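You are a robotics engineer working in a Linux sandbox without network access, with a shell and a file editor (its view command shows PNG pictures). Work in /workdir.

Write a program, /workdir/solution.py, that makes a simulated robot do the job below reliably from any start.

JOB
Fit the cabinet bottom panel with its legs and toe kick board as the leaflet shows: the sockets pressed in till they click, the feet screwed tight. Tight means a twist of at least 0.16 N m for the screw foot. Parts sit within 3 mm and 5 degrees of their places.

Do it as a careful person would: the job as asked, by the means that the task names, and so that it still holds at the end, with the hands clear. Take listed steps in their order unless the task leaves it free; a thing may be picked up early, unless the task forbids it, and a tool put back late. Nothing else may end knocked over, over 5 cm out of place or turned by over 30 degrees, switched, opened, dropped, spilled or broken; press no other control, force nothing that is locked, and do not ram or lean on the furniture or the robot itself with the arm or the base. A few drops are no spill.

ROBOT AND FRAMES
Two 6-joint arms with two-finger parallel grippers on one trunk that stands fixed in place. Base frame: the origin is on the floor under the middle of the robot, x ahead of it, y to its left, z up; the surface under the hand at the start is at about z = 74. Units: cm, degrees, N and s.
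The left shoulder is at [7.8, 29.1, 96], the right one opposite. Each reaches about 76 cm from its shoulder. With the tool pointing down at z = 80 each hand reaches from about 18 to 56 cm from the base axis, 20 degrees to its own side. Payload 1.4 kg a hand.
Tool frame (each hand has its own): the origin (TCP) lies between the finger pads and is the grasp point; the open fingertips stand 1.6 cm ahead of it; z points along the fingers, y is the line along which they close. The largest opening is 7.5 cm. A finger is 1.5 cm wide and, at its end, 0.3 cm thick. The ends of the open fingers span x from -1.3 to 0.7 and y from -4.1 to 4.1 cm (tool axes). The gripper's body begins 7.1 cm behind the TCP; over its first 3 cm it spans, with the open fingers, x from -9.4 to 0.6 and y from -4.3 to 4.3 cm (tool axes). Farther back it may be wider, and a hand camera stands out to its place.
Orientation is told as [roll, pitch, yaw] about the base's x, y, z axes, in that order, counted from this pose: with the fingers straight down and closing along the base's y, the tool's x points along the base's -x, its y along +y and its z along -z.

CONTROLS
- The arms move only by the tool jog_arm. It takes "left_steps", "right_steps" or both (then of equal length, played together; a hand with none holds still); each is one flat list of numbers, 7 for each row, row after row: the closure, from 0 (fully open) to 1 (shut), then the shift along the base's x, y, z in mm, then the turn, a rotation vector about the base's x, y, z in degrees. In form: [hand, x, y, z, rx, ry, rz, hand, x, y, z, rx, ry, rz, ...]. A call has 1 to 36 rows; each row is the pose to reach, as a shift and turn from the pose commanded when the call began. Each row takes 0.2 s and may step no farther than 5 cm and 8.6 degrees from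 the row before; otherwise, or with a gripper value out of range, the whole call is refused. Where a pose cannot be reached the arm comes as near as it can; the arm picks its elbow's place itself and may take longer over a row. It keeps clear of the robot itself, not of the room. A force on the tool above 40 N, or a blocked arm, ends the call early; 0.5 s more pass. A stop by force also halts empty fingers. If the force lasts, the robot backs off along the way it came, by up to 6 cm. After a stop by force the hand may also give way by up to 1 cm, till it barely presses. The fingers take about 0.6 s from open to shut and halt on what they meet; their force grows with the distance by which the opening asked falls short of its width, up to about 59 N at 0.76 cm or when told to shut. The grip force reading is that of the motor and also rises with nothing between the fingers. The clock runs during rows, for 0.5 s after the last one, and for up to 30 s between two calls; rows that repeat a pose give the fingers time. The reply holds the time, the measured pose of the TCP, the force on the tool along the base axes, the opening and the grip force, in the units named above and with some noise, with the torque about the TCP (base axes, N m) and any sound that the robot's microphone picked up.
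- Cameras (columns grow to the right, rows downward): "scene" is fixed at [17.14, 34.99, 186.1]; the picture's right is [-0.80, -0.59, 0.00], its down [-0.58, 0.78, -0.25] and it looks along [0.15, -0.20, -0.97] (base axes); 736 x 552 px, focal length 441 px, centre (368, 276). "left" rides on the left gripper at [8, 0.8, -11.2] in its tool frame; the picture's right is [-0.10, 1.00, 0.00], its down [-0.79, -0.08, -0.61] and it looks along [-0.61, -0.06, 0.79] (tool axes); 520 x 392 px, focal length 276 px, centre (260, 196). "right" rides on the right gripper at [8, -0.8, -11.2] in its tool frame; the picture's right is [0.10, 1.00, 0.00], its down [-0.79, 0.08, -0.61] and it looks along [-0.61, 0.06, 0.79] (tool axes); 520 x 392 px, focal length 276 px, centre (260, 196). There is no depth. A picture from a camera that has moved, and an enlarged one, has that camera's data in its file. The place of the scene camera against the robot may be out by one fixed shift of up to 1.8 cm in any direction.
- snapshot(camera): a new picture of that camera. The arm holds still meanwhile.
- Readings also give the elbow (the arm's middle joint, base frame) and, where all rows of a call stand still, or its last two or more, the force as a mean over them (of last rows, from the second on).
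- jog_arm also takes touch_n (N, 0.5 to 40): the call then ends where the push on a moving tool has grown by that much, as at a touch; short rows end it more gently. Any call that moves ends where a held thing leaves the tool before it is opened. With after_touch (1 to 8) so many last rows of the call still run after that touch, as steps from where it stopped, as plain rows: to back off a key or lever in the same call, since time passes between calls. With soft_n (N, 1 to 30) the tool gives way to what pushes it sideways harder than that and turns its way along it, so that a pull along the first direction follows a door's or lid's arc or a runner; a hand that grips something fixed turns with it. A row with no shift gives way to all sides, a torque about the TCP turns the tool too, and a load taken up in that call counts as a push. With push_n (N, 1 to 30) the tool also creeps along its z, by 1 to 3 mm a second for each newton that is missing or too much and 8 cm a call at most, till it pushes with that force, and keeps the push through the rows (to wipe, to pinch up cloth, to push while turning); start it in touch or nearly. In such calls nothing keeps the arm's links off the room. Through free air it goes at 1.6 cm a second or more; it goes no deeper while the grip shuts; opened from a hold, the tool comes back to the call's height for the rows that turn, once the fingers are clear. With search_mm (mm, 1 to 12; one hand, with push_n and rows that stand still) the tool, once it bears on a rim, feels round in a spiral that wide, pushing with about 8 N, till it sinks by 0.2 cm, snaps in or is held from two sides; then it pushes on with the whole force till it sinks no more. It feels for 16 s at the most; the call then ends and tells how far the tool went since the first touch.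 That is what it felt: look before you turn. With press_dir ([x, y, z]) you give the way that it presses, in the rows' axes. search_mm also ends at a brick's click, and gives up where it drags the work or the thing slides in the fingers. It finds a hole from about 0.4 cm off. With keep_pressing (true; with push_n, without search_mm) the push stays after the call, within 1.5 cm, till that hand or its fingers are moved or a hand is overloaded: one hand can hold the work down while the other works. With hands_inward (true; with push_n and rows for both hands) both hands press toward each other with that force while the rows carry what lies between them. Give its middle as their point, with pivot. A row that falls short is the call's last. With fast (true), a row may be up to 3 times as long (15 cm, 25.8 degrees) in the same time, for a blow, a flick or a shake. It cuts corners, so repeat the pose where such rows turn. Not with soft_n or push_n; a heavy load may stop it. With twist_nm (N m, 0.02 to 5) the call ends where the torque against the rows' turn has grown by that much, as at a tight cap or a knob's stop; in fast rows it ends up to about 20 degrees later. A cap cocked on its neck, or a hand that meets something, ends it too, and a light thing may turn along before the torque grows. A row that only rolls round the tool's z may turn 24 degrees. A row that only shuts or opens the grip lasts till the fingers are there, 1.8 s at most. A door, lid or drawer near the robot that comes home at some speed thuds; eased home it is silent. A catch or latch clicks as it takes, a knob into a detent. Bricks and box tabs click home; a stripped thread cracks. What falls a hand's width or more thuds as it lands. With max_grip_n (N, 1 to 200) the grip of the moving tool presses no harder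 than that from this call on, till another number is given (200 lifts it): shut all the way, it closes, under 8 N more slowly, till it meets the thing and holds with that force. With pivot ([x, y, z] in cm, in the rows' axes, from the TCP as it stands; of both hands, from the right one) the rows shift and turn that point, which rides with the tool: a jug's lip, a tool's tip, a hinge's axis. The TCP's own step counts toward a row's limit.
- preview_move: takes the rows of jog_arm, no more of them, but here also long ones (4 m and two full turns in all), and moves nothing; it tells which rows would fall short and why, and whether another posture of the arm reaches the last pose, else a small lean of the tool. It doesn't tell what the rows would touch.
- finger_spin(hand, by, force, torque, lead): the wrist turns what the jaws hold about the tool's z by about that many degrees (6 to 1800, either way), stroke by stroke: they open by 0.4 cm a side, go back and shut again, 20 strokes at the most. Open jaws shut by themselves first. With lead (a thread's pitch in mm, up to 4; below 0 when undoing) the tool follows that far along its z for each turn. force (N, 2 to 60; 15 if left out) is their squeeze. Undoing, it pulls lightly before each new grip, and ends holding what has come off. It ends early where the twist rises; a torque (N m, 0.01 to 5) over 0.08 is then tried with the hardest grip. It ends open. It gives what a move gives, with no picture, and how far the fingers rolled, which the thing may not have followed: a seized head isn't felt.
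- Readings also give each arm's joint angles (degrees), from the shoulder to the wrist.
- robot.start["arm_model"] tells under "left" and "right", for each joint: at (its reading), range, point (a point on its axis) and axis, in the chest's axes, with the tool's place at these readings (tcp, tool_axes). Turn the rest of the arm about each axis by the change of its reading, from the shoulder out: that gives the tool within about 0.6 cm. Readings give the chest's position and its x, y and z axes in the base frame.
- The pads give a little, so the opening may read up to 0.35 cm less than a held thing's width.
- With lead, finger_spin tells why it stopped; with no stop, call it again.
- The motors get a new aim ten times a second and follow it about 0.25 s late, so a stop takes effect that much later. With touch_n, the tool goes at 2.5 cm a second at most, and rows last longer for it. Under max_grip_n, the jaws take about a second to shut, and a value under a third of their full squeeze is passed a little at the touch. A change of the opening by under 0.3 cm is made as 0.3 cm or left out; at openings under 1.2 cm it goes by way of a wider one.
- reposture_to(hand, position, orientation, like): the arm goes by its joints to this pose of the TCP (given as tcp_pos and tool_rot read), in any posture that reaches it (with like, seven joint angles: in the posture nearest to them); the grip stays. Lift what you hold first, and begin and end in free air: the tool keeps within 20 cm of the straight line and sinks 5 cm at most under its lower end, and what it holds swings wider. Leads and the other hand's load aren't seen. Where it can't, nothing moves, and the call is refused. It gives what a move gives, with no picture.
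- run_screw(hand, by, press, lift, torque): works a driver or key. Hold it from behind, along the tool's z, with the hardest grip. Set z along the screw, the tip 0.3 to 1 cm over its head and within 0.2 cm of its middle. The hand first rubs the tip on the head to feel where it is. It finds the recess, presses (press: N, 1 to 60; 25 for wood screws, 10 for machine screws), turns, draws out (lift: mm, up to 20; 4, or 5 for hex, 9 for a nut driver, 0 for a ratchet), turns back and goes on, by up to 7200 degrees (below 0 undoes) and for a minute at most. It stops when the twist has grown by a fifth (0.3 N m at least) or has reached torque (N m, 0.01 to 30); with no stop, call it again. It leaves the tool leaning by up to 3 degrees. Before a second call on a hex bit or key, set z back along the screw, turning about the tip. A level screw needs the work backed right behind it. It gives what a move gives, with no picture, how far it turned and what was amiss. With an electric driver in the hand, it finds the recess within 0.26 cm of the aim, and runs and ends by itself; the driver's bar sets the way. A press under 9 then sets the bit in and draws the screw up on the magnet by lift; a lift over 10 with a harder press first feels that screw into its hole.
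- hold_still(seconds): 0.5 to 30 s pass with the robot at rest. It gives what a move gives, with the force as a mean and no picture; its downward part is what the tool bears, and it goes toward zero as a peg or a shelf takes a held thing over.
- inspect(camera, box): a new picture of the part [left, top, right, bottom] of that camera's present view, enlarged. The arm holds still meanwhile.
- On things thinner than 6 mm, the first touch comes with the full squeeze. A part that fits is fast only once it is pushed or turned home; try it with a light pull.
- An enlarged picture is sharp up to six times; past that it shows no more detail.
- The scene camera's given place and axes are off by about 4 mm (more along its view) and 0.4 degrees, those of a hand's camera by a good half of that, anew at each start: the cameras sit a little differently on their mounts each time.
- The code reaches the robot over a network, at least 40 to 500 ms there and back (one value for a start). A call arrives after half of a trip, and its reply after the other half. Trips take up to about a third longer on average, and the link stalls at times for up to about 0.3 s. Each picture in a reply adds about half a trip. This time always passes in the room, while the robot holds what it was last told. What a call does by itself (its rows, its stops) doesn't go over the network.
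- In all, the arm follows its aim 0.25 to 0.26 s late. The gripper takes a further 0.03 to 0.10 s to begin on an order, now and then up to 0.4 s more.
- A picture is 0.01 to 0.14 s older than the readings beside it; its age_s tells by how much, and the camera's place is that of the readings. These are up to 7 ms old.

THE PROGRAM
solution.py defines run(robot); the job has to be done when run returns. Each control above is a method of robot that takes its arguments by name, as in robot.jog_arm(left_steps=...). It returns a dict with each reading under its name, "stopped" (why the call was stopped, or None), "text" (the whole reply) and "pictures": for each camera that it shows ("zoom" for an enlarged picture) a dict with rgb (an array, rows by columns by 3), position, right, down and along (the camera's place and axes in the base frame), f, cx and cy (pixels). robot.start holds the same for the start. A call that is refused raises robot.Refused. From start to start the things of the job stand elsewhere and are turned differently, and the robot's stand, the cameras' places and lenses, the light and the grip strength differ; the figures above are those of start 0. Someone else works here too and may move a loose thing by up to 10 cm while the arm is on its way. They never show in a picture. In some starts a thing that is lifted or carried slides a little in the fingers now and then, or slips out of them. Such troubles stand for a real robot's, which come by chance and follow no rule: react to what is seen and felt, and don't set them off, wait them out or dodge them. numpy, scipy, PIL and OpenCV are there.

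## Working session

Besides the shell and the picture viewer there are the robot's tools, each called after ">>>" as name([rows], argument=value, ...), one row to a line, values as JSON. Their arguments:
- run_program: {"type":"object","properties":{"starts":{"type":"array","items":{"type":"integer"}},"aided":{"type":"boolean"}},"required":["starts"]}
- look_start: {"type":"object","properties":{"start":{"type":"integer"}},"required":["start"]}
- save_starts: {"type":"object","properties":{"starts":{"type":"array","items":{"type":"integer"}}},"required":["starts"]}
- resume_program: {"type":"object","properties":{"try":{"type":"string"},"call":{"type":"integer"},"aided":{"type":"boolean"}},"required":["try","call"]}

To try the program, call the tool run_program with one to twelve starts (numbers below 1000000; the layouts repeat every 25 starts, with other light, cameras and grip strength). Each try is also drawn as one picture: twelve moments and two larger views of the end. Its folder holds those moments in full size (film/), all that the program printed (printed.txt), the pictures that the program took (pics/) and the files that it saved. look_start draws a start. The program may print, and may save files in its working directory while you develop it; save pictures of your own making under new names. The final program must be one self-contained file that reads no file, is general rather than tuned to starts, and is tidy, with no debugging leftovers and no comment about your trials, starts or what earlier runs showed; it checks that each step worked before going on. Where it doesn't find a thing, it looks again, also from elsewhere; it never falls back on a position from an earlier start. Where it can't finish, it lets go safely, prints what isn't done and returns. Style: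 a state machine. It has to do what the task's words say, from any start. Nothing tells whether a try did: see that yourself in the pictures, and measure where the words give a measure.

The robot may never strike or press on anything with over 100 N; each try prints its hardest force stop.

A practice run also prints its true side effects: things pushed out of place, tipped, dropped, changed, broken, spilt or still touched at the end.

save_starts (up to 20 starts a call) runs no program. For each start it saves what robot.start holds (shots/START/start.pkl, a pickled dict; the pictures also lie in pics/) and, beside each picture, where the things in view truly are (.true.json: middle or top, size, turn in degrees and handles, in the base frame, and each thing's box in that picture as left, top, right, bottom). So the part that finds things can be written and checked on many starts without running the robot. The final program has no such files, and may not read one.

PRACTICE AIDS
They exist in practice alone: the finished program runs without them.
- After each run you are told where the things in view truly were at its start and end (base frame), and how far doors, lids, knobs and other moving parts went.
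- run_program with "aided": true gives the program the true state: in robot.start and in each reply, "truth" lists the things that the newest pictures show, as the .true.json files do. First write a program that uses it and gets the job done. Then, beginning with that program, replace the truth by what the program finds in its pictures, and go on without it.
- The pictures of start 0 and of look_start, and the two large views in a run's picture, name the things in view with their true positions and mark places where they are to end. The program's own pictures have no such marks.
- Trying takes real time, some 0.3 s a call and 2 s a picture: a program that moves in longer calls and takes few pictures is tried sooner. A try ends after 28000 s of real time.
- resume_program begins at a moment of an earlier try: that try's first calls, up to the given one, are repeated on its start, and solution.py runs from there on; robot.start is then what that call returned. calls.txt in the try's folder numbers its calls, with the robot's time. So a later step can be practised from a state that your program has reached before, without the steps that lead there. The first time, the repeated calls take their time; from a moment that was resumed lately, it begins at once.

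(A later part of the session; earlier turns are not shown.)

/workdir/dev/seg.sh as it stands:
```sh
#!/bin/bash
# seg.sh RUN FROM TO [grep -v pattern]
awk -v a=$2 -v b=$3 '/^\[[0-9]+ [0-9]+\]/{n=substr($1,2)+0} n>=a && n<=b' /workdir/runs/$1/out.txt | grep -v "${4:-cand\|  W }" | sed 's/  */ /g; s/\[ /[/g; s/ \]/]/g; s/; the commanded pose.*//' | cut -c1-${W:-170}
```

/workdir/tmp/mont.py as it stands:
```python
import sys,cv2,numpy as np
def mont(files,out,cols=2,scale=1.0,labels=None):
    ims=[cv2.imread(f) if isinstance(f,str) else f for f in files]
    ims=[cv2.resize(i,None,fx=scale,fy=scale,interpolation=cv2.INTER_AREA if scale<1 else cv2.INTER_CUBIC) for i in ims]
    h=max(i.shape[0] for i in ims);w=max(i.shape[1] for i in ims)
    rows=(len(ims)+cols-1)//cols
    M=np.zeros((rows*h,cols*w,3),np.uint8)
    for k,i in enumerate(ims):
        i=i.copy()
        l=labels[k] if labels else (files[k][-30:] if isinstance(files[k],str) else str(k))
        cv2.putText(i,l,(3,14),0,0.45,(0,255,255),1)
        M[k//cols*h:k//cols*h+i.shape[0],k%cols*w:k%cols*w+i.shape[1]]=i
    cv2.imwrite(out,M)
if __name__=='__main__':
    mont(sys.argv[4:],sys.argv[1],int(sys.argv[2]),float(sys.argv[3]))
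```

```bash
cd /workdir && cat dev/dbg.py dev/guard.py dev/mk.sh dev/bseg.sh dev/lib.py && sed -n 150,288p src/65_world.py
```

```text
# ---- development aids
import os, pickle, time
np.set_printoptions(precision=2, suppress=True, linewidth=200)
_LOG = None
CLOCK = {'t': 0, 'n': 0}
def debug(*a):
    global _LOG
    if os.path.exists('src'):
        return print(*a)
    if _LOG is None:
        _LOG = open('out.txt', 'w')
    print('[%d %.0f]' % (CLOCK['n'], CLOCK['t']), *a, file=_LOG, flush=True)
class Spy:
    def __init__(s, robot):
        s._r = robot; s.start = robot.start; s.Refused = robot.Refused; s.last = robot.start
    def __getattr__(s, name):
        def call(**k):
            r = getattr(s._r, name)(**k); CLOCK['n'] += 1; CLOCK['t'] = r.get('time_s', CLOCK['t']); s.last = r
            if r.get('truth') is not None and 'pictures' in r and r['pictures']: s.truth = CLOCK['truth'] = r['truth']
            extra = {a: b for a, b in r.items() if not a.startswith(('left', 'right', 'chest', 'text', 'time_s', 'pictures', 'truth', 'both')) and b is not None}
            extra = {a: b for a, b in extra.items() if 'joints allow' not in a and not a.startswith(('stopped in', 'stops so'))}
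            if extra and name not in ('snapshot', 'inspect'): debug('   reply', name, extra)
            return r
        return call
def keep(tag, view, items, hidden=None):
    "saves an overlay picture"
    if os.path.exists('src'): return
    im = (255 * (view.rgb / 255) ** .6).astype('uint8')[..., ::-1].copy()
    hidden = view.hidden if hidden is None else hidden
    im[(hidden > 0) & (cv2.erode(hidden, np.ones((3, 3), 'uint8')) == 0)] = (255, 120, 0)
    k = 2 if im.shape[1] < 600 else 1.5
    im = cv2.resize(im, None, fx=k, fy=k, interpolation=cv2.INTER_CUBIC)
    for sh, T in items:
        P, _, ol = sh.seen_from(apply(inv(T), view.eye))
        for p, s in zip(view.project(apply(T, P)) * k - .5, ol):
            if abs(p).max() < 5000: cv2.circle(im, tuple(int(x) for x in p * 8), 7, (0, 0, 255) if s else (0, 255, 0), -1, cv2.LINE_AA, 3)
    cv2.imwrite('k%04d_%s.jpg' % (CLOCK['n'], tag), im, [1, 85])
    if tag in STOP.get('views', ()):
        names = {id(v): n for n, v in globals().items() if isinstance(v, Shape)}; names.update({id(k.sunk): k.name + ' sunk' for k in ALL_KINDS.values()})
        stash('V' + tag, dict(frame=view.frame, focal=view.focal, centre=view.centre, white=view.white, rgb=view.rgb.astype('uint8'), hidden=np.packbits(view.hidden), mask=np.packbits(hidden), items=[(names.get(id(s)), T) for s, T in items], truth=CLOCK.get('truth')))
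def stash(tag, obj):
    if not os.path.exists('src'): pickle.dump(obj, open('s%04d_%s.pkl' % (CLOCK['n'], tag), 'wb'))
def why_short(arm, path, width, load, obstacles):
    tools = np.array([true_tool(arm.side, joints, arm.errors) for joints in path])
    points, radii = robot_points(arm.side, tools, width)
    if load is not None:
        points, radii = np.concatenate([points, apply(tools, load)], 1), np.r_[radii, np.zeros(len(load))]
    things = obstacles.supports + obstacles.others
    gaps = clearance(points, radii, things, table=True); k = 1 + gaps[1:-1].argmin()
    names = {id(v): n for n, v in globals().items() if isinstance(v, Shape)}
    g = min((float(clearance(points[k], radii, [t])), names.get(id(t[0]), '?')) for t in things)
    ball = np.argmin(clearance(points[k][:, None], radii[:, None], things))
    return 'k%d gap %.1f ends %.1f %.1f %s ball %d at %s' % (k, gaps[k], gaps[0], gaps[-1], g[1], ball, points[k][ball])
TRUE_NAMES = {'leg socket': 'socket', 'plinth leg': 'leg', 'kick clip': 'clip', 'screw foot': 'foot', 'toe kick board': 'board', 'leg holder': 'leg holder', 'socket holder': 'socket holder', 'cabinet bottom panel': 'panel'}
ALL_KINDS = {k.name: k for k in [SOCKETS, LEGS, CLIPS, FEET, BOARDS] + HOLDERS}
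def truth_of(job, part, frame=None):
    T = getattr(job.robot, 'truth', None) or []
    mid = apply(part.frame if frame is None else frame, part.kind.shape.middle)
    mine = [t for t in T if TRUE_NAMES.get(t['name']) == part.kind.name]
    if not mine: return ''
    t = min(mine, key=lambda t: norm(np.array(t['centre']) - mid)); P = [p for p in T if p['name'].startswith('cab')]
    return 'TRUE %s yaw %s tilt %s' % (t['centre'], t['yaw'], t['tilt']) + (' panel %s %s' % (P[0]['centre'][:2], P[0]['yaw']) if P else '')
def truth_all(job):
    T = getattr(job.robot, 'truth', None) or []
    return 'TRUE ' + ' '.join('%s %s %s' % (t['name'][-5:], t['centre'], t['yaw']) for t in T if t['name'] in ('kick clip', 'toe kick board', 'cabinet bottom panel'))
def show_world(job, views):
    w = job.world
    for p in w.loose: debug('  W', p.kind.name, p.middle, 'yaw %.0f lean %.0f' % (yaw_of(p.frame), lean_of(p.frame)), p.sunk)
    debug('  missing', {k: w.missing(v) for k, v in ALL_KINDS.items() if w.missing(v)})
    if views: keep('world', views[-1], [t for p in w.loose for t in p.things] + [(PANEL, w.panel)] + w.fixtures[1:])
    if not w.fitted: stash('W', (w.panel, [(p.kind.name, p.frame, p.sunk) for p in w.loose], w.fixtures[1][1], w.table))
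def _part(p): return dict(vars(p), kind=p.kind.name)
def _unpart(d):
    p = Part(ALL_KINDS[d['kind']], d['frame']); vars(p).update(d); p.kind = ALL_KINDS[d['kind']]; return p
class Enough(BaseException): pass
STOP = {}
def checkpoint(job, state):
    if state is State.CHOOSE:
        w = job.world
        stash('J', dict(arms=[{k: v for k, v in vars(a).items() if k != 'robot'} for a in job.arms], scene=(job.scene.correction, job.scene.white),
                        panel=w.panel, grid=w.grid, table=w.table, leaflet=w.fixtures[1][1], loose=[_part(p) for p in w.loose],
                        fitted={k: _part(p) for k, p in w.fitted.items()}, left=len(job.steps), lumps=[T for _, T in w.lumps], steps=[(k.name, s) for k, s in job.steps], arm=job.arms.index(job.arm), clock=dict(CLOCK)))
        if len(job.steps) <= STOP.get('left', -1): raise Enough()
    if CLOCK['t'] > STOP.get('t', 1e9) or job.setbacks > STOP.get('setbacks', 99): raise Enough()
def revive(robot, f):
    D = pickle.load(open(f, 'rb')); job = Job(robot)
    for a, d in zip(job.arms, D['arms']): vars(a).update(d); a.ordered = d.get('ordered', a.aim)
    job.scene.correction, job.scene.white = D['scene']; w = job.world = World(D['panel']); w.grid, w.table = D['grid'], D['table']
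    w.fixtures[1] = (LEAFLET, D['leaflet']); w.loose = [_unpart(p) for p in D['loose']]; w.fitted = {k: _unpart(p) for k, p in D['fitted'].items()}
    w.lumps = [(LUMP, T) for T in D.get('lumps', [])]; job.steps = [(ALL_KINDS[k], s) for k, s in D['steps']] if 'steps' in D else job.steps[len(job.steps) - D['left']:]; job.arm = job.arms[D['arm']]; job.calibrated = list(job.arms); CLOCK.update(D['clock'])
    return job
def _experiments():
    if STOP.get('noscrew'):
        def screw(self):
            self.steps.pop(0); return State.CHOOSE
        Job.screw = screw
    if STOP.get('steps'): STEPS[:] = [STEPS[k] for k in STOP['steps']]
    if STOP.get('again'):
        plain = Job.verify_board
        def verify_board(self):
            state = plain(self)
            if not self.steps and STOP['again']:
                STOP['again'] -= 1; self.steps.append((BOARDS, 2)); self.world.loose.append(self.world.fitted.pop(('board', 2)))
                self.part.examined, self.part.read_from, self.part.set_downs = False, [], 1
            return state
        Job.verify_board = verify_board
def run(robot):
    import traceback, glob
    _experiments()
    robot = Spy(robot); t0 = time.process_time()
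    try:
        if STOP.get('resume'): revive(robot, STOP['resume']).run(State.CHOOSE)
        else: Job(robot).run()
    except Enough: print('stopped early')
    except Exception: debug(traceback.format_exc()); print('EXC', traceback.format_exc()[-200:])
    debug('cpu %.0f' % (time.process_time() - t0))
#!/bin/bash
# usage: mk.sh "left=11, t=900"
cd /workdir; (cat src/*.py dev/dbg.py; echo "STOP.update($1)"; cat dev/guard.py) > solution.py; python -m py_compile solution.py && echo built; python -m pyflakes solution.py 2>/dev/null | head
#!/bin/bash
# board phase of a run, compact
W=250 dev/seg.sh $1 $2 $3 '\] *panel \|== \|dips\| off \|  W \|inhand.*loose [0-9.]*  *\[' | sed 's/info [0-9]* //; s/panel \[.*//; s/^\(\[[0-9]*\) [0-9]*\]/\1]/; s/board \[[^]]*\] \([0-9.]* [0-9.]* [0-9.]*\)/B \1/; s/ 1\.1[0-9]$//; s/clip \[\([0-9.-]*\), \([0-9.-]*\), \([0-9.]*\)\]/c \1 \2 \3/g; s/tight.*SLID.*/SLID/'
import os,glob,json,pickle,sys,time
os.chdir('/workdir'); sys.path.insert(0,'tmp')
for _f in sorted(glob.glob('src/*.py')): exec(compile(open(_f).read(),_f,'exec'))
np.set_printoptions(precision=2,suppress=True,linewidth=170)
from mont import mont
def load(f):
    d=json.load(open(f[:-4]+'.json')); d['rgb']=cv2.imread(f)[...,::-1].copy(); return d
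def guess_white(rgb):
    im=rgb.reshape(-1,3).astype(float)+1; a=np.log(im[:,0]/im[:,1]);b=np.log(im[:,2]/im[:,1])
    wood=(b<-.2)&(b>-.55)&(a>.02)&(a<.25)&(im.mean(1)>55)
    return np.percentile(im[wood],60,axis=0)/(np.exp([.18,0,-.33])*.70)
def overlay(view,items,k=2,box=None,gam=.6,hidden=None):
    im=(255*(view.rgb/255)**gam).astype('uint8')[...,::-1].copy()
    if hidden is not None: im[hidden>0,0]=160
    o=np.zeros(2)
    if box is not None:
        o=np.array(box[:2],int); im=cv2.warpAffine(im,np.float32([[1,0,-o[0]],[0,1,-o[1]]]),(int(box[2]-box[0]),int(box[3]-box[1])))
    im=cv2.resize(im,None,fx=k,fy=k,interpolation=cv2.INTER_CUBIC)
    for sh,T in items:
        P,_,ol=sh.seen_from(apply(inv(T),view.eye))
        for p,s in zip((view.project(apply(T,P))-o)*k-.5,ol):
            if abs(p).max()<5000: cv2.circle(im,tuple(int(x) for x in p*8),7,(0,0,255) if s else (0,255,0),-1,cv2.LINE_AA,3)
    return im
def crop(view,sh,T,size=380,pad=1.25,**k):
    uv=view.project(apply(T,sh.corners)); c=(uv.min(0)+uv.max(0))/2; r=int(np.ptp(uv,axis=0).max()*pad/2)+2
    c=c.astype(int); return cv2.resize(overlay(view,[(sh,T)],size/(2*r),[c[0]-r,c[1]-r,c[0]+r,c[1]+r],**k),(size,size))
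exec(open('dev/dbg.py').read())
    def rests(self, kind, place, heading):
        """The ways in which a thing may rest at a place: each a list of poses, and whether it is sunk in a holder."""
        if kind.shape.size.max() > 10:
            yield [kind.shape.resting(rot_about('z', heading + angle), place) for angle in range(-6, 7, 2)], False
            return
        under = [(shape, abs(apply(inv(frame), place))[:2] - shape.size[:2] / 2) for shape, frame in self.supports()]
        heights = {1.8 for _, gap in under if gap.max() < 1} | ({0} if all(gap.max() > -2 for _, gap in under) else set())
        for axis, lean in kind.leans:
            headings = np.arange(0, 360 if lean % 180 else kind.period or 1, 15)
            levels = [(height, False) for height in heights]
            if lean == 0 and kind.sunk and any(shape is not SLAB and gap.max() < 0 for shape, gap in under):
                levels.insert(0, (1.8 - kind.depth, True))
            for height, sunk in levels:
                yield [kind.shape.resting(axes, place + height * UP) for axes in rot_about('z', headings) @ rot_about(axis, lean)], sunk

    def identify(self, views, kind, place, heading=0, but=None):
        """The thing of this kind near a place, and how sure that is."""
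        best = None, 0
        for frames, sunk in self.rests(kind, place, heading):
            shape = kind.sunk if sunk else kind.shape
            shares = [seen_share(view, shape, frames[0], view.hidden) for view in views]
            masks = {view: self.hiding(view, shape, frames[0], but) for view, share in zip(views, shares) if share > 0.25}
            for view in sorted(masks, key=lambda view: -seen_share(view, shape, frames[0], masks[view]) ** 3 * view.pixels_per_cm(place))[:2]:
                guess, score = best_match(view, shape, frames, 2.5, masks[view])
                if score > 0.3:
                    found = fit(view, shape, guess, ON_TABLE, masks[view])
                    score, weight = self.evidence(views, shape, found.frame, but)
                    sure = (0.7 * score + 0.3 * found.support) * ramp(weight, -1, 0.6) - 0.04 * (lean_of(found.frame) > 10)
                    if sure > best[1] + 0.02:
                        best = Part(kind, found.frame, sunk), sure
            if best[1] > 0.85:
                break
        return best

    def facing(self, views, board):
        """The board's pose with its brackets on the side where they show, and how plain that is."""
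        frames, scores = [board.frame @ turn('z', angle) for angle in (0, 180)], [0, 0]
        for side, solid in itertools.product((0, 1), BRACKETS.solids):
            score, weight = self.evidence(views, Shape('black', [solid]), frames[side], board, [(BOARD, board.frame)])
            scores[side] += (score - 0.3) * weight
        debug('facing', np.array(scores))
        return frames[int(np.argmax(scores))], np.ptp(scores)

    def update(self, views):
        """Forgets the loose things that the views show to be gone, and looks for all that are missing."""
        for part in list(self.loose):
            score, weight = self.evidence(views, part.shape, part.frame, part)
            if score < 0.3 and weight > 0.7:
                debug('gone', part.kind.name, part.middle, score, weight)
                self.loose.remove(part)
        for kinds in ([BOARDS], HOLDERS[:1], HOLDERS[1:], [CLIPS], [FEET], [SOCKETS, LEGS]):
            found = [self.identify(views, kind, *place) for kind in kinds if self.missing(kind)
                     for place in self.candidates(views, kind)[:2 * self.missing(kind) + 2 + 4 * (len(kinds) > 1 and bool(kind.holds))]]
            for part, sure in sorted(found, key=lambda result: -result[1]):
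                if part: debug('   cand', part.kind.name, part.middle, '%.2f lean %.0f' % (sure, lean_of(part.frame)), part.sunk)
                if part and self.missing(part.kind):
                    self.admit(part, sure, views)

    def admit(self, part, sure, views):
        """Takes up a newly seen thing; the more often one was missed at that place, the surer it has to be."""
        misses = sum(other.kind is part.kind and norm(other.middle - part.middle) < 2 for other in self.missed)
        crowded = any(norm(part.middle - other.middle) < 2.8 for other in [*self.loose, *self.fitted.values()] if other.kind.holds)
        if sure > min(0.5 + 0.1 * max(misses - 1, 0), 0.8) and not (crowded and part.kind.holds):
            part.confirmed = misses > 0
            self.loose.append(part)
            if part.kind is BOARDS:
                part.frame = self.facing(views, part)[0]

    def seats(self, kind, station):
        """The poses in which a part sits right at a station."""
        x, y = STATIONS[station]
        place, headings = {'socket': ([x, y, -1], (90, -90)), 'leg': ([x, y, 1], range(0, 360, 90)),
                           'clip': ([x, y, 2.6], [180]), 'foot': ([x, y, 7], range(0, 360, 30)),
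                           'board': ([x - EYE_X - PIN_Y, 0, 0], [-90])}[kind.name]
        return self.panel @ pose(place, rot_about('z', headings))

    def on_table(self, points):
        cells = np.clip((points - self.grid[0, 0])[..., :2] / CELL, 0, np.array(self.table.shape) - 1).astype(int)
        return self.table[cells[..., 0], cells[..., 1]].all(-1)

    def stops(self, part, lasting=False):
        """Poses in which a part can rest for a while, near the middle; lasting: not on or behind the panel."""
        shape, long, lean = part.kind.shape, part.kind is BOARDS, lean_of(part.frame)
        places = apply(self.panel, [[x, y, -1.8] for x in np.arange(-15.5, 8 if lasting else 21, 2.5) for y in np.arange(-45, 46, 2.5)])
        frames = pose(places[:, None], rot_about('z', np.arange(0, 180, 15) if long else [0])).reshape(-1, 4, 4)
        radius = norm((shape.corners - shape.middle)[:, :2 if lean < 20 else 3]).max()
        sole = np.c_[np.linspace(-16, 16, 13), np.zeros((13, 2))] if long else np.c_[circle(radius, sides=8), np.zeros(8)]
        points = apply(frames, sole)
        level = (clearance(points + UP, 0, self.supports() + self.lumps) > 1.2) & self.on_table(points)
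        for support, frame in self.supports():
            if long != (support is SLAB) and (long or not lasting):
                inside = (abs(apply(inv(frame) @ frames, sole / 2)[..., :2]) < (support.size[:2] / 2 - 0.5 if long else 6)).all((1, 2))
                frames[inside, 2, 3] += 1.8
                level |= inside
        frames = frames[level & (clearance(points + UP, 0, self.lumps) > 0)]
        body = np.concatenate([sole + height * UP for height in np.linspace(1, shape.size[2], 3)])
        room = clearance(apply(frames, body), 2, self.obstacles(part).others)
        frames = frames[room > 0]
        costs, chosen = norm(frames[:, :2, 3] - self.panel[:2, 3] * [0.9, 0.6]) / 8 - room[room > 0], []
        while len(chosen) < (36 if long else 8) and np.isfinite(costs).any():
            chosen.append(frames[costs.argmin()])
            costs[norm(frames[:, :3, 3] - chosen[-1][:3, 3]) + 25 * norm(frames[:, :3, 0] - chosen[-1][:3, 0]) < (14 if long else 9)] = np.inf
        leans = [np.eye(3)] + [part.frame[:3, :3]] * bool(20 < lean < 150) + [rot_about('x', 90)] * bool(lean > 110)
        return [shape.resting(frame[:3, :3] @ rot_about('z', angle) @ axes, frame[:3, 3])
                for frame in chosen for axes in leans for angle in range(0, 360, 180 if long else 30)]

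    def slides(self, part):
        """Poses close by, with room all round, to which a part on the table can be dragged."""
        frames = np.array([shifted(part.frame, [*shift, 0]) for reach in (1.5, 2.5, 4) for shift in circle(reach, sides=12)])
        points = apply(frames, part.kind.shape.points[::3])
        free = clearance(points, 0, self.supports() + self.obstacles(part).others) > 0.8
        return [] if part.sunk else list(frames[free & self.on_table(points)])

    def best_move(self, arms, parts, seats, held=None, direct=True):
        """The part that is best fitted next, and its next carry; None where there is no way."""
        for effort in range(3):
            moves = [(part, choose_move(arms, part, seats, self.stops(part) if effort else [], self.obstacles(part),
                                        direct and not part.must_stand, self.slides(part) if effort > 1 else None, held))
                     for part in parts]
            best = min(((part, move) for part, move in moves if move), key=lambda pair: pair[1].cost, default=None)
            if best and best[1].cost < (REGRIP_COST + 3, 22, np.inf)[effort]:
                break
        return best

    def aside(self, arms, part, obstacles, held=None):
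        """A carry that takes a part to a handier place, or None."""
        stops = [stop for stop in self.stops(part, lasting=True) if norm(stop[:2, 3] - part.frame[:2, 3]) > 8]
        for slides in (None, []) if stops else ():
            move = choose_move(arms, part, stops, [], obstacles, slides=slides, held=held)
            if move:
                return move._replace(final=False)
        return None

    def endangered(self, arms, part):
        """Whether the legs, once they stand on the panel, will keep the hands from a part."""
        if part.kind is SOCKETS or apply(inv(self.panel), part.middle)[0] < 5:
            return False
        free = self.aside(arms, part, Obstacles(self.supports(), self.fixtures + [(ASSEMBLY, self.panel)]))
        return not free or free.cost > 5
```

```bash
cd /workdir && cat src/50_plan.py | sed -n 1,175p; ls runs/025_start*/s*_J.pkl | head -100
```

```text
# ---------------------------------------------------------------- planning

Move = namedtuple('Move', 'arm hold grip target final cost')
Obstacles = namedtuple('Obstacles', 'supports others')
BACK_OFF = 6.0
LIFT = 2.8
REGRIP_COST = 4.0


def hand_points(width):
    """Centres and radii of balls that cover the hand, in the tool frame."""
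    balls = []
    for z, back, thick in [(1.5, -0.6, 0.3), (0.6, -1.3, 0.45), (-0.5, -2.1, 0.65), (-1.5, -2.9, 0.9),
                           (-2.6, -4.0, 1.3), (-3.6, -5.4, 1.8), (-4.6, -7.4, 2.2), (-5.6, -9.4, 2.5)]:
        for x, side, out in itertools.product(np.linspace(0.6, back, int((0.6 - back) / 1.4) + 2), (1, -1), (0, thick)):
            balls.append([x, side * (width / 2 + out), z, 0.4 * (z < -3)])
    balls += [[x, y, -7.6, 1.5] for x in np.linspace(-8.4, -0.4, 5) for y in np.linspace(-3.4, 3.4, 4)]
    balls += [[-4.4, 0, z, 3.6] for z in (-11, -14, -17)] + [[-8.5, 0, -9.8, 2], [8.4, 0, -12.1, 2.6]]
    balls += [[x, 0, -12.1, 1.2] for x in (0, 1.7, 3.4, 5.1)]
    balls = np.array(balls)
    return balls[:, :3], balls[:, 3]


def arm_points(side, joints):
    """Centres and radii of balls that cover the wrist and forearm."""
    swing, lift = np.radians(-side * joints[..., :1]), np.radians(joints[..., 1:2])
    fore = lift + np.radians(joints[..., 2:3])
    pitch = fore + np.radians(joints[..., 3:4])
    ahead = np.concatenate([np.cos(swing), np.sin(swing), 0 * swing], -1)

    def way(angle):
        return np.sin(angle) * ahead + np.cos(angle) * UP

    elbow = shoulder(side) + 2 * ahead + 26.4 * way(lift)
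    bend = elbow + 24.5 * way(fore) + 6 * way(fore - np.pi / 2)
    motor = bend + 7.4 * way(pitch) + 6 * way(pitch - np.pi / 2)
    return np.stack([motor, bend, 0.75 * bend + 0.25 * elbow, (bend + elbow) / 2], -2), np.full(4, 4.8)


def clearance(points, radii, things, table=False):
    """The least gap, up to 3 cm, between each set of balls and the things."""
    flat, sizes = points.reshape(-1, 3), np.broadcast_to(radii, points.shape[:-1]).ravel()
    gaps = np.minimum(flat[:, 2] - TABLE_Z - sizes, 3.0) if table else np.full(len(flat), 3.0)
    low, high = (flat - sizes[:, None]).min(0) - 3, (flat + sizes[:, None]).max(0) + 3
    for shape, frame in things:
        corners = apply(frame, shape.corners)
        if (corners.min(0) < high).all() and (corners.max(0) > low).all():
            local = apply(inv(frame), flat)
            near = np.flatnonzero((abs(local - shape.middle) - shape.size / 2).max(1) - sizes < 3)
            for solid in shape.solids:
                gap = (local[near] @ solid.normals.T - solid.offsets).max(1) - sizes[near]
                gaps[near] = np.minimum(gaps[near], gap)
    return gaps.reshape(points.shape[:-1]).min(-1)


def robot_points(side, tools, width):
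    """The balls of hand and arm for each tool pose."""
    hand, hand_radii = hand_points(width)
    arm, arm_radii = arm_points(side, joints_for(side, tools))
    return np.concatenate([apply(tools, hand), arm], -2), np.r_[hand_radii, arm_radii]


def backed_off(tools, share=1.0):
    return pose(share * UP) @ tools @ pose([0, 0, -share * BACK_OFF])


def grip_at(hold, headings, tilts):
    """Tool poses in the part's frame."""
    axes = tool_axes(headings, tilts)
    pad = np.array([hold.pad[0], 0, hold.pad[1]])
    drop = -(axes[:, 2] @ (np.array([[0.6, 0, 1.6], [-0.6, 0, 1.5]]) - pad).T).min(1)
    return pose(np.maximum(hold.height, hold.floor + drop)[:, None] * UP + [hold.along, 0, 0] - axes @ pad, axes)


def grips_of(part, arms, thorough):
    """The ways to take a part: the holds, and the tool poses in its frame.  thorough: also those for tight spots."""
    kind = part.kind
    level = np.degrees(np.arctan2(part.frame[2, 1], part.frame[2, 0])) if 10 < lean_of(part.frame) < 170 else 0
    choices = [(hold, 1) for hold in kind.holds]
    if thorough:
        choices += [(hold._replace(cost=hold.cost + 2.2 - play, play=play), 0.5)
                    for hold in kind.holds + kind.spare_holds for play in (1.5, 0.8)]
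    holds, grips = [], []
    for hold, step in choices:
        headings = hold.headings or level + np.arange(0, 360, 15 * step)
        tools = grip_at(hold, *(grid.ravel() for grid in np.meshgrid(headings, np.arange(-180, 180, 7.5 * step))))
        useful = np.isfinite([posture_costs(arm, part.frame @ tools, LIFT) for arm in arms]).any(0)
        tools = tools[useful | ((step == 1) & (tools[:, 2, 2] < 0.8))]
        points, radii = hand_points(hold.width + 0.3)
        if len(tools):
            tools = tools[clearance(apply(tools, points), radii, [(kind.shape, np.eye(4))]) > 0.05]
        holds, grips = holds + [hold] * len(tools), [*grips, *tools]
    return holds, np.array(grips)


def posture_costs(arm, tools, rise):
    """How awkward it is to work at each tool pose; infinite where the arm can't."""
    costs = np.full(len(tools), np.inf)
    lowest = apply(tools, [[0, 2, 1.5], [0, -2, 1.5], [-9.4, 0, -4.7], [10, 0, -11]])[..., 2].min(-1)
    able = (tools[:, 2, 2] < -0.25) & (abs(tools[:, 2, 1]) < 0.65) & (lowest > TABLE_Z)
    able[able] = joint_margin(arm.joints_near(tools[able])) > 4
    tools = tools[able]
    joints = np.array([arm.joints_near(at) for at in (tools, shifted(tools, rise * UP), backed_off(tools))])
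    margin, stretch = joint_margin(joints).min(0), ramp(joints[..., 2].min(0), 65, 30)
    tilt = np.degrees(np.arccos(-tools[:, 2, 2].clip(-1, 1)))
    outward = np.degrees(np.arcsin(-tools[:, 2, 0].clip(-1, 1)))
    costs[able] = np.where(margin > 4, (tilt / 50) ** 2 + 3 * ramp(tilt, 52, 75) + 3 * ramp(margin, 22, 4) ** 2
                           + stretch ** 2 + 4 * tools[:, 2, 1] ** 2 + 0.5 * ramp(outward, 15, -15), np.inf)
    return costs


def crowding_costs(arm, tools, holds, rise, obstacles):
    """What it costs to come so near to other things at each tool pose; infinite where the hand would hit them."""
    costs = np.zeros(len(tools))
    for hold in set(holds):
        mine = np.array([other == hold for other in holds])
        opened = np.stack([backed_off(tools[mine], share) for share in (0, 0.15, 0.4, 0.7, 1)], 1)
        shut = np.stack([shifted(tools[mine], share * rise * UP) for share in (0.5, 1)], 1)
        (wide, radii), (narrow, _) = robot_points(arm.side, opened, hold.width + hold.play), robot_points(arm.side, shut, hold.width)
        points = np.concatenate([wide, narrow], 1)
        under = clearance(points, radii, obstacles.supports, table=True).min(1)
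        beside = clearance(points, radii, obstacles.others).min(1)
        costs[mine] = np.where((under > 0.05) & (beside > 0.15), 3 * ramp(beside, 1.6, 0.15) ** 2 + 2 * ramp(under, 0.35, 0.05), np.inf)
    return costs


def cheapest_carries(costs, seats, regrip, direct):
    """The best run of up to four carries (grip, from, to) from place 0 to one of the places 1 to seats, and its cost."""
    reached, runs, best = np.r_[0, np.full(costs.shape[1] - 1, np.inf)], {0: []}, (None, np.inf)
    for count in range(4 if len(costs) else 0):
        taking = reached + costs
        putting = taking.min(1)[:, None] + costs
        grips, reached = putting.argmin(0), putting.min(0)
        sources = taking.argmin(1)[grips]
        runs = {place: runs[sources[place]] + [(grips[place], sources[place], place)] for place in np.flatnonzero(np.isfinite(reached))}
        seat = 1 + reached[1:seats + 1].argmin()
        if reached[seat] < best[1] and (direct or count):
            best = runs[seat], reached[seat]
        reached[:seats + 1] = np.inf
        reached += regrip
    return best


def choose_move(arms, part, seats, stops, obstacles, direct=True, slides=None, held=None):
    """The next carry of a part: to one of its seats, or to a stop from which another grip gets it further.

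    direct: whether it may go to a seat at once.  slides: for a thorough search, the poses to which it can be
    dragged.  held: the Move whose grip already holds it.
    """
    holds, grips = grips_of(part, arms, slides is not None)
    if held:
        holds, grips = holds + [held.hold], np.r_[grips, [held.grip]]
    stops = [*stops, *(slides or [])]
    places = np.array([part.frame, *seats, *stops])
    rises, weights = np.array([(LIFT, 1)] + [(part.kind.rise, 1.5)] * len(seats) + [(LIFT, 0.6)] * len(stops)).T
    extra = np.array([hold.cost / 2 for hold in holds])
    costs = np.array([[weight * posture_costs(arm, place @ grips, rise) + extra for arm in arms]
                      for place, rise, weight in zip(places, rises, weights)])
    costs[1:len(places) - len(slides or []), :, [hold.pad == PAST_TIPS for hold in holds]] = np.inf
    for tool in part.shunned:
        costs[0] += 3 * (norm((part.frame @ grips)[:, :3, :3] - tool[:3, :3]).sum(1) < 0.9)
    if held:
        costs[0] = np.inf
        costs[0, arms.index(held.arm), -1] = 0
    costs = costs.reshape(len(places), -1).T
    checked = np.isinf(costs)
    checked[:, 0] |= bool(held)
    for attempt in range(120):
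        rows = np.flatnonzero(np.isfinite(costs).sum(1) > 1)
        carries, total = cheapest_carries(costs[rows], len(seats), REGRIP_COST * (1 + part.set_downs / 2), direct)
        if not carries:
            break
        if all(checked[rows[row], ends].all() for row, *ends in carries):
runs/025_start0/s0049_J.pkl
runs/025_start0/s0067_J.pkl
runs/025_start0/s0085_J.pkl
runs/025_start0/s0090_J.pkl
runs/025_start0/s0107_J.pkl
runs/025_start0/s0110_J.pkl
runs/025_start0/s0113_J.pkl
runs/025_start0/s0129_J.pkl
runs/025_start0/s0150_J.pkl
runs/025_start0/s0164_J.pkl
runs/025_start0/s0186_J.pkl
runs/025_start0/s0205_J.pkl
runs/025_start0/s0224_J.pkl
runs/025_start0/s0226_J.pkl
runs/025_start0/s0240_J.pkl
runs/025_start0/s0319_J.pkl
runs/025_start0/s0331_J.pkl
runs/025_start0/s0347_J.pkl
runs/025_start0/s0359_J.pkl
runs/025_start0/s0371_J.pkl
runs/025_start0/s0383_J.pkl
runs/025_start1/s0049_J.pkl
runs/025_start1/s0067_J.pkl
runs/025_start1/s0085_J.pkl
runs/025_start1/s0088_J.pkl
runs/025_start1/s0104_J.pkl
runs/025_start1/s0108_J.pkl
runs/025_start1/s0125_J.pkl
runs/025_start1/s0146_J.pkl
runs/025_start1/s0168_J.pkl
runs/025_start1/s0172_J.pkl
runs/025_start1/s0190_J.pkl
runs/025_start1/s0211_J.pkl
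runs/025_start1/s0213_J.pkl
runs/025_start1/s0227_J.pkl
runs/025_start1/s0255_J.pkl
runs/025_start1/s0269_J.pkl
runs/025_start1/s0281_J.pkl
runs/025_start1/s0293_J.pkl
runs/025_start1/s0305_J.pkl
runs/025_start1/s0317_J.pkl
runs/025_start1/s0329_J.pkl
runs/025_start12/s0048_J.pkl
runs/025_start12/s0065_J.pkl
runs/025_start12/s0076_J.pkl
runs/025_start12/s0095_J.pkl
runs/025_start12/s0109_J.pkl
runs/025_start12/s0112_J.pkl
runs/025_start12/s0129_J.pkl
runs/025_start12/s0133_J.pkl
runs/025_start12/s0149_J.pkl
runs/025_start12/s0170_J.pkl
runs/025_start12/s0191_J.pkl
runs/025_start12/s0209_J.pkl
runs/025_start12/s0227_J.pkl
runs/025_start12/s0230_J.pkl
runs/025_start12/s0244_J.pkl
runs/025_start12/s0280_J.pkl
runs/025_start12/s0314_J.pkl
runs/025_start12/s0340_J.pkl
runs/025_start12/s0372_J.pkl
runs/025_start12/s0405_J.pkl
runs/025_start12/s0419_J.pkl
runs/025_start13/s0050_J.pkl
runs/025_start13/s0070_J.pkl
runs/025_start13/s0088_J.pkl
runs/025_start13/s0091_J.pkl
runs/025_start13/s0107_J.pkl
runs/025_start13/s0110_J.pkl
runs/025_start13/s0126_J.pkl
runs/025_start13/s0147_J.pkl
runs/025_start13/s0170_J.pkl
runs/025_start13/s0188_J.pkl
runs/025_start13/s0206_J.pkl
runs/025_start13/s0210_J.pkl
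runs/025_start13/s0224_J.pkl
runs/025_start13/s0345_J.pkl
runs/025_start13/s0383_J.pkl
runs/025_start14/s0179_J.pkl
runs/025_start14/s0197_J.pkl
runs/025_start14/s0215_J.pkl
runs/025_start14/s0218_J.pkl
runs/025_start14/s0234_J.pkl
runs/025_start14/s0237_J.pkl
runs/025_start14/s0253_J.pkl
runs/025_start14/s0277_J.pkl
runs/025_start14/s0299_J.pkl
runs/025_start14/s0317_J.pkl
runs/025_start14/s0335_J.pkl
runs/025_start14/s0339_J.pkl
runs/025_start14/s0353_J.pkl
runs/025_start14/s0405_J.pkl
runs/025_start14/s0409_J.pkl
runs/025_start14/s0413_J.pkl
runs/025_start14/s0417_J.pkl
runs/025_start14/s0421_J.pkl
runs/025_start14/s0462_J.pkl
runs/025_start14/s0466_J.pkl
runs/025_start14/s0474_J.pkl
runs/025_start2/s0049_J.pkl
```

```bash
cd /workdir && ls runs/025_start0/ | grep board | head -20; bash dev/bseg.sh 025_start2 240 330 | head -70; ls runs/025_start0 | grep -v '^k\|^s0' 
```

```text
k0250_board.jpg
k0253_board.jpg
k0258_board.jpg
k0261_board.jpg
k0273_board.jpg
k0276_board.jpg
k0288_board.jpg
k0291_board.jpg
k0296_board.jpg
k0299_board.jpg
k0309_board.jpg
k0311_board.jpg
k0313_board.jpg
k0319_board.jpg
k0325_board.jpg
k0331_board.jpg
k0337_board.jpg
k0339_board.jpg
k0341_board.jpg
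k0347_board.jpg
[241] arrived [-0. 0.02 -0.02 0.27 0.1 0.27] [2] [25.44 32.17 85.69 51.48 100.54 39.71]
[244] press -0.10 2 -> [-0.04 -0.13 0.07 -0.25 -0.08 -0.1] F 2.2
[245] press 0.07 0 -> [0.03 -0.22 -0.02 -0.39 -0.12 -0.13] F 0.0
[248] put 0.35 [44.77 -11.98 80.6] TRUE [44.5, -11.6, 80.6] yaw -15.0 tilt 0
[248] move board [44.77 -11.98 80.6] lean 0 False left (1.2, (-1.0, -1.0), 8.4, 0) tilt 23 cost 2.4 True [40.05 10.51 75.8]
[251] seen [-0.06 -0.23 0.01 -0.48 0.12 0.15] 0.65 0.70 0.33 TRUE [44.5, -11.6, 80.6] yaw -15.0 tilt 0
[253] grasp [0.05 -0. 0.25 -0.42 -0.29 0.26] 1.17 [0.08 -0. 0.26 -0.36 -0.29 -0.2]
[254] lifted [0.01 -0.01 0.3 -0.31 -0.2 0.1] F 0.9
[256] arrived [0.11 0.11 0.19 0.23 -0.43 0.03] [2] [25.31 18.04 104.85 43.56 71.14 -64.67]
[258] B 0.74 0.26 0.50 [-0.13 0.16 5.17 0.38 -0.4 0.28] TRUE c 43.7 -0.4 79.2 -91.0 c 43.7 20.5 79.2 -90.0 board [40.4, 10.1, 85.8] -90.0 
[261] B 0.84 0.26 0.49 [0.15 0.14 2.68 0.42 -0.51 0.11] TRUE c 43.7 -0.4 79.2 -91.0 c 43.7 20.5 79.2 -90.0 board [40.7, 10.1, 83.3] -90.0 
[262] work -> [0.14 0.09 1.3 0.12 1.08 0.36] F 4.2
[263] press 1.00 5 -> [-0.11 -0.12 0.85 -0.6 1.03 0.22] F 2.4
[263] ENTRY board 0 0.85 IN 
[264] press -0.20 2 -> [-0.05 -0.78 0.51 -1.74 -0.04 -0.33] F 3.4
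[265] press -0.20 2 -> [-0.18 -0.65 -0.1 0.51 0.02 -0.02] F 2.2
[266] B 0.78 0.27 0.48 [-0.06 -0.69 -0.11 0.62 -0.11 0.55] TRUE c 43.7 -0.2 79.2 -100.0 c 43.8 20.3 79.2 -80.0 board [40.5, 9.4, 80.6] -90.0 
[267] press -0.10 0 -> [0.03 -0.12 0.01 0.24 -0.04 0.03] F -0.0
[268] B 0.91 0.28 0.50 [-0. -0.23 -0. 0.19 -0.04 0.33] TRUE c 43.8 -0.1 79.2 -105.0 c 43.9 20.4 79.2 -85.0 board [40.6, 9.8, 80.7] -90.0 
[269] press -0.10 0 -> [0.11 0.08 0. 0.22 -0.14 0.07] F -0.1
[270] B 0.95 0.28 0.52 [0.05 -0.03 -0.01 0.17 -0.12 0.38] TRUE c 43.8 0.0 79.2 -108.0 c 43.9 20.5 79.2 -89.0 board [40.6, 10.0, 80.7] -90.0 
[271] press 0.00 0 -> [0. 0.09 -0.07 0.44 0.05 -0.01] F -0.0
[276] B 0.83 1.00 0.75 [0.02 -0.06 -0.01 0.06 0.08 0.27] TRUE c 43.8 0.0 79.2 -109.0 c 43.9 20.5 79.2 -90.0 board [40.6, 10.0, 80.6] -90.0
[276] move board [40.21 10.43 80.6] lean 0 False left (1.2, (-1.0, -1.0), 8.4, 0) tilt 15 cost 0.2 True [40.19 10.43 75.8]
[278] measure [0.04 0.1 -0.12 -0.01 -0.41 0.25] 0.93 1.00 0.80 [40.21 10.54 80.48] TRUE [40.6, 10.0, 80.6] yaw -90.0 tilt 0 
[278] facing [-0. -0.42]
[278] yaw -89.9
[278] move board [40.25 10.54 80.48] lean 0 False left (1.2, (-1.0, -1.0), 8.4, 0) tilt 15 cost 0.2 True [40.19 10.43 75.8]
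[280] measure [0.07 0.1 0.03 -0.01 -0.41 0.15] 0.91 1.00 0.78 [40.28 10.64 80.51] TRUE [40.6, 10.0, 80.6] yaw -90.0 tilt 0 
[280] facing [-0. -0.4]
[280] yaw -89.7
[280] move board [40.32 10.63 80.51] lean 0 False left (1.2, (-1.0, -1.0), 8.4, 0) tilt 15 cost 0.2 True [40.19 10.43 75.8]
[282] measure [0. 0.04 -0.03 -0.01 -0.4 0.04] 0.92 1.00 0.79 [40.28 10.67 80.48] TRUE [40.6, 10.0, 80.6] yaw -90.0 tilt 0 
[282] facing [-0. -0.42]
[282] yaw -89.7
[282] move board [40.32 10.67 80.48] lean 0 False left (1.2, (-1.0, -1.0), 8.4, 0) tilt 15 cost 0.2 True [40.19 10.43 75.8]
[284] seen [-0.01 0. -0. 0. -0. -0.08] 0.89 0.72 0.65 TRUE [40.6, 10.0, 80.6] yaw -90.0 tilt 0 
[286] grasp [-0.02 -0.03 0.15 -0.2 -0.22 -0.15] 1.17 [-0.03 -0.06 0.05 -0.09 -0.12 -0.28]
[287] lifted [0.14 0.03 0.02 -0. -0.31 -0.14] F -0.0
[289] arrived [0.11 0.03 -0.07 0.01 -0.12 -0.1] [2] [31.59 23.61 97.56 47.53 78.3 -59.68]
[291] B 0.71 0.23 0.26 [0.01 -0.37 4.92 -0.08 0.03 0.03] TRUE c 43.9 0.1 79.2 -111.0 c 43.7 20.6 79.2 -92.0 board [40.6, 9.7, 85.6] -90.0 
[294] B 0.66 0.25 0.23 [0.14 -0.41 2.66 -0.29 -0.44 0.01] TRUE c 43.9 0.1 79.2 -111.0 c 43.7 20.6 79.2 -92.0 board [40.7, 9.7, 83.3] -90.0 
[295] work -> [-0.44 0.49 0.55 1.07 2.17 -0.22] F 1.5
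[296] press 0.45 5 -> [-0.32 0.37 -0.01 -0.05 0.23 -0.42] F 0.5
[296] ENTRY board 0 -0.01 IN 
[297] B 0.70 0.27 0.30 [-0.47 0.08 -0.02 -0.12 0.27 -0.38] TRUE c 43.9 0.0 79.2 -111.0 c 43.7 20.6 79.3 -92.0 board [40.2, 10.1, 80.6] -90.0 
[298] press -0.01 0 -> [-0.21 0.34 -0.01 -0.02 -0.17 -0.39] F -0.0
[299] B 0.78 0.27 0.26 [-0.37 0.05 -0.02 -0.08 -0.1 -0.2] TRUE c 43.9 0.0 79.2 -111.0 c 43.7 20.5 79.2 -91.0 board [40.2, 10.1, 80.7] -90.0 
[300] press -0.01 0 -> [-0.27 0.36 -0.1 -0. 0.03 -0.23] F -0.0
[305] B 0.65 1.00 0.72 [-0.34 0.01 -0.01 0.03 0. -0.01] TRUE c 43.9 0.0 79.2 -111.0 c 43.7 20.5 79.2 -91.0 board [40.2, 10.1, 80.6] -90.0
[305] move board [39.85 10.44 80.59] lean 0 False left (1.2, (-1.0, -1.0), 8.4, 0) tilt 15 cost 0.2 True [40.19 10.43 75.8]
[308] seen [0.06 -0.03 -0. 0. -0.03 -0.14] 0.90 0.74 0.64 TRUE [40.2, 10.1, 80.6] yaw -90.0 tilt 0 
[310] grasp [-0.05 -0.06 0.04 -0.11 -0. -0.34] 1.17 [0.05 -0. 0.02 -0. -0.2 0.01]
[311] lifted [0.09 -0.01 0.03 0.09 -0.3 -0.07] F -0.0
[313] arrived [0.14 0.03 0.16 -0.11 -0.44 0.09] [2] [31.52 23.16 97.73 47.46 78.39 -59.48]
[315] B 0.88 0.24 0.25 [-0.01 -0.15 5.15 -0.03 -0.43 0.31] TRUE c 43.9 0.0 79.2 -111.0 c 43.7 20.6 79.2 -91.0 board [40.6, 9.9, 85.7] -90.0 
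[318] B 0.76 0.27 0.26 [0.02 -0.16 2.52 0.01 -0.36 0.26] TRUE c 43.9 0.0 79.2 -111.0 c 43.7 20.6 79.2 -91.0 board [40.6, 9.9, 83.1] -90.0 
[319] work -> [-0.34 0.47 0.59 1.14 2.13 -0.1] F 1.0
[320] press 0.45 5 -> [-0.32 0.37 -0.01 0.03 0.49 -0.38] F 0.4
[320] ENTRY board 0 -0.01 IN 
[321] B 0.67 0.27 0.32 [-0.4 0.43 -0. 0.13 0.37 -0.1] TRUE c 43.8 0.1 79.2 -117.0 c 43.7 20.7 79.3 -98.0 board [40.2, 10.5, 80.6] -90.0 
[322] press -0.01 0 -> [-0.22 -0.04 0.08 0.19 -0.21 -0.38] F -0.0
[323] B 0.77 0.26 0.24 [-0.33 0.03 0.07 0.22 -0.19 0.03] TRUE c 43.8 0.1 79.2 -117.0 c 43.7 20.6 79.2 -93.0 board [40.2, 10.1, 80.7] -90.0 
[324] press 0.08 0 -> [-0.24 0.01 0. 0.1 -0.11 -0.2] F -0.0
[329] B 0.79 1.00 0.71 [-0.3 0. -0. 0.02 -0.01 0.04] TRUE c 43.8 0.1 79.2 -117.0 c 43.7 20.6 79.2 -92.0 board [40.3, 10.1, 80.6] -90.0
[329] move board [39.89 10.43 80.6] lean 0 False left (1.2, (-1.0, -1.0), 8.4, 0) tilt 15 cost 0.2 True [40.19 10.43 75.8]
calls.txt
film
film.png
out.txt
pics
printed.txt
solution.py
```

```bash
cd /workdir && python tmp/mont.py tmp/a.jpg 2 0.7 runs/025_start2/k0276_board.jpg runs/025_start2/k0261_board.jpg runs/025_start2/k0278_measure.jpg runs/025_start2/k0260_hand.jpg 2>&1 | tail -2; ls runs/025_start2/k02[56]*
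```

```text
runs/025_start2/k0251_pick.jpg
runs/025_start2/k0255_hand.jpg
runs/025_start2/k0257_hand.jpg
runs/025_start2/k0258_board.jpg
runs/025_start2/k0258_panel.jpg
runs/025_start2/k0260_hand.jpg
runs/025_start2/k0261_board.jpg
runs/025_start2/k0261_panel.jpg
runs/025_start2/k0266_board.jpg
runs/025_start2/k0266_panel.jpg
runs/025_start2/k0268_board.jpg
runs/025_start2/k0268_panel.jpg
```

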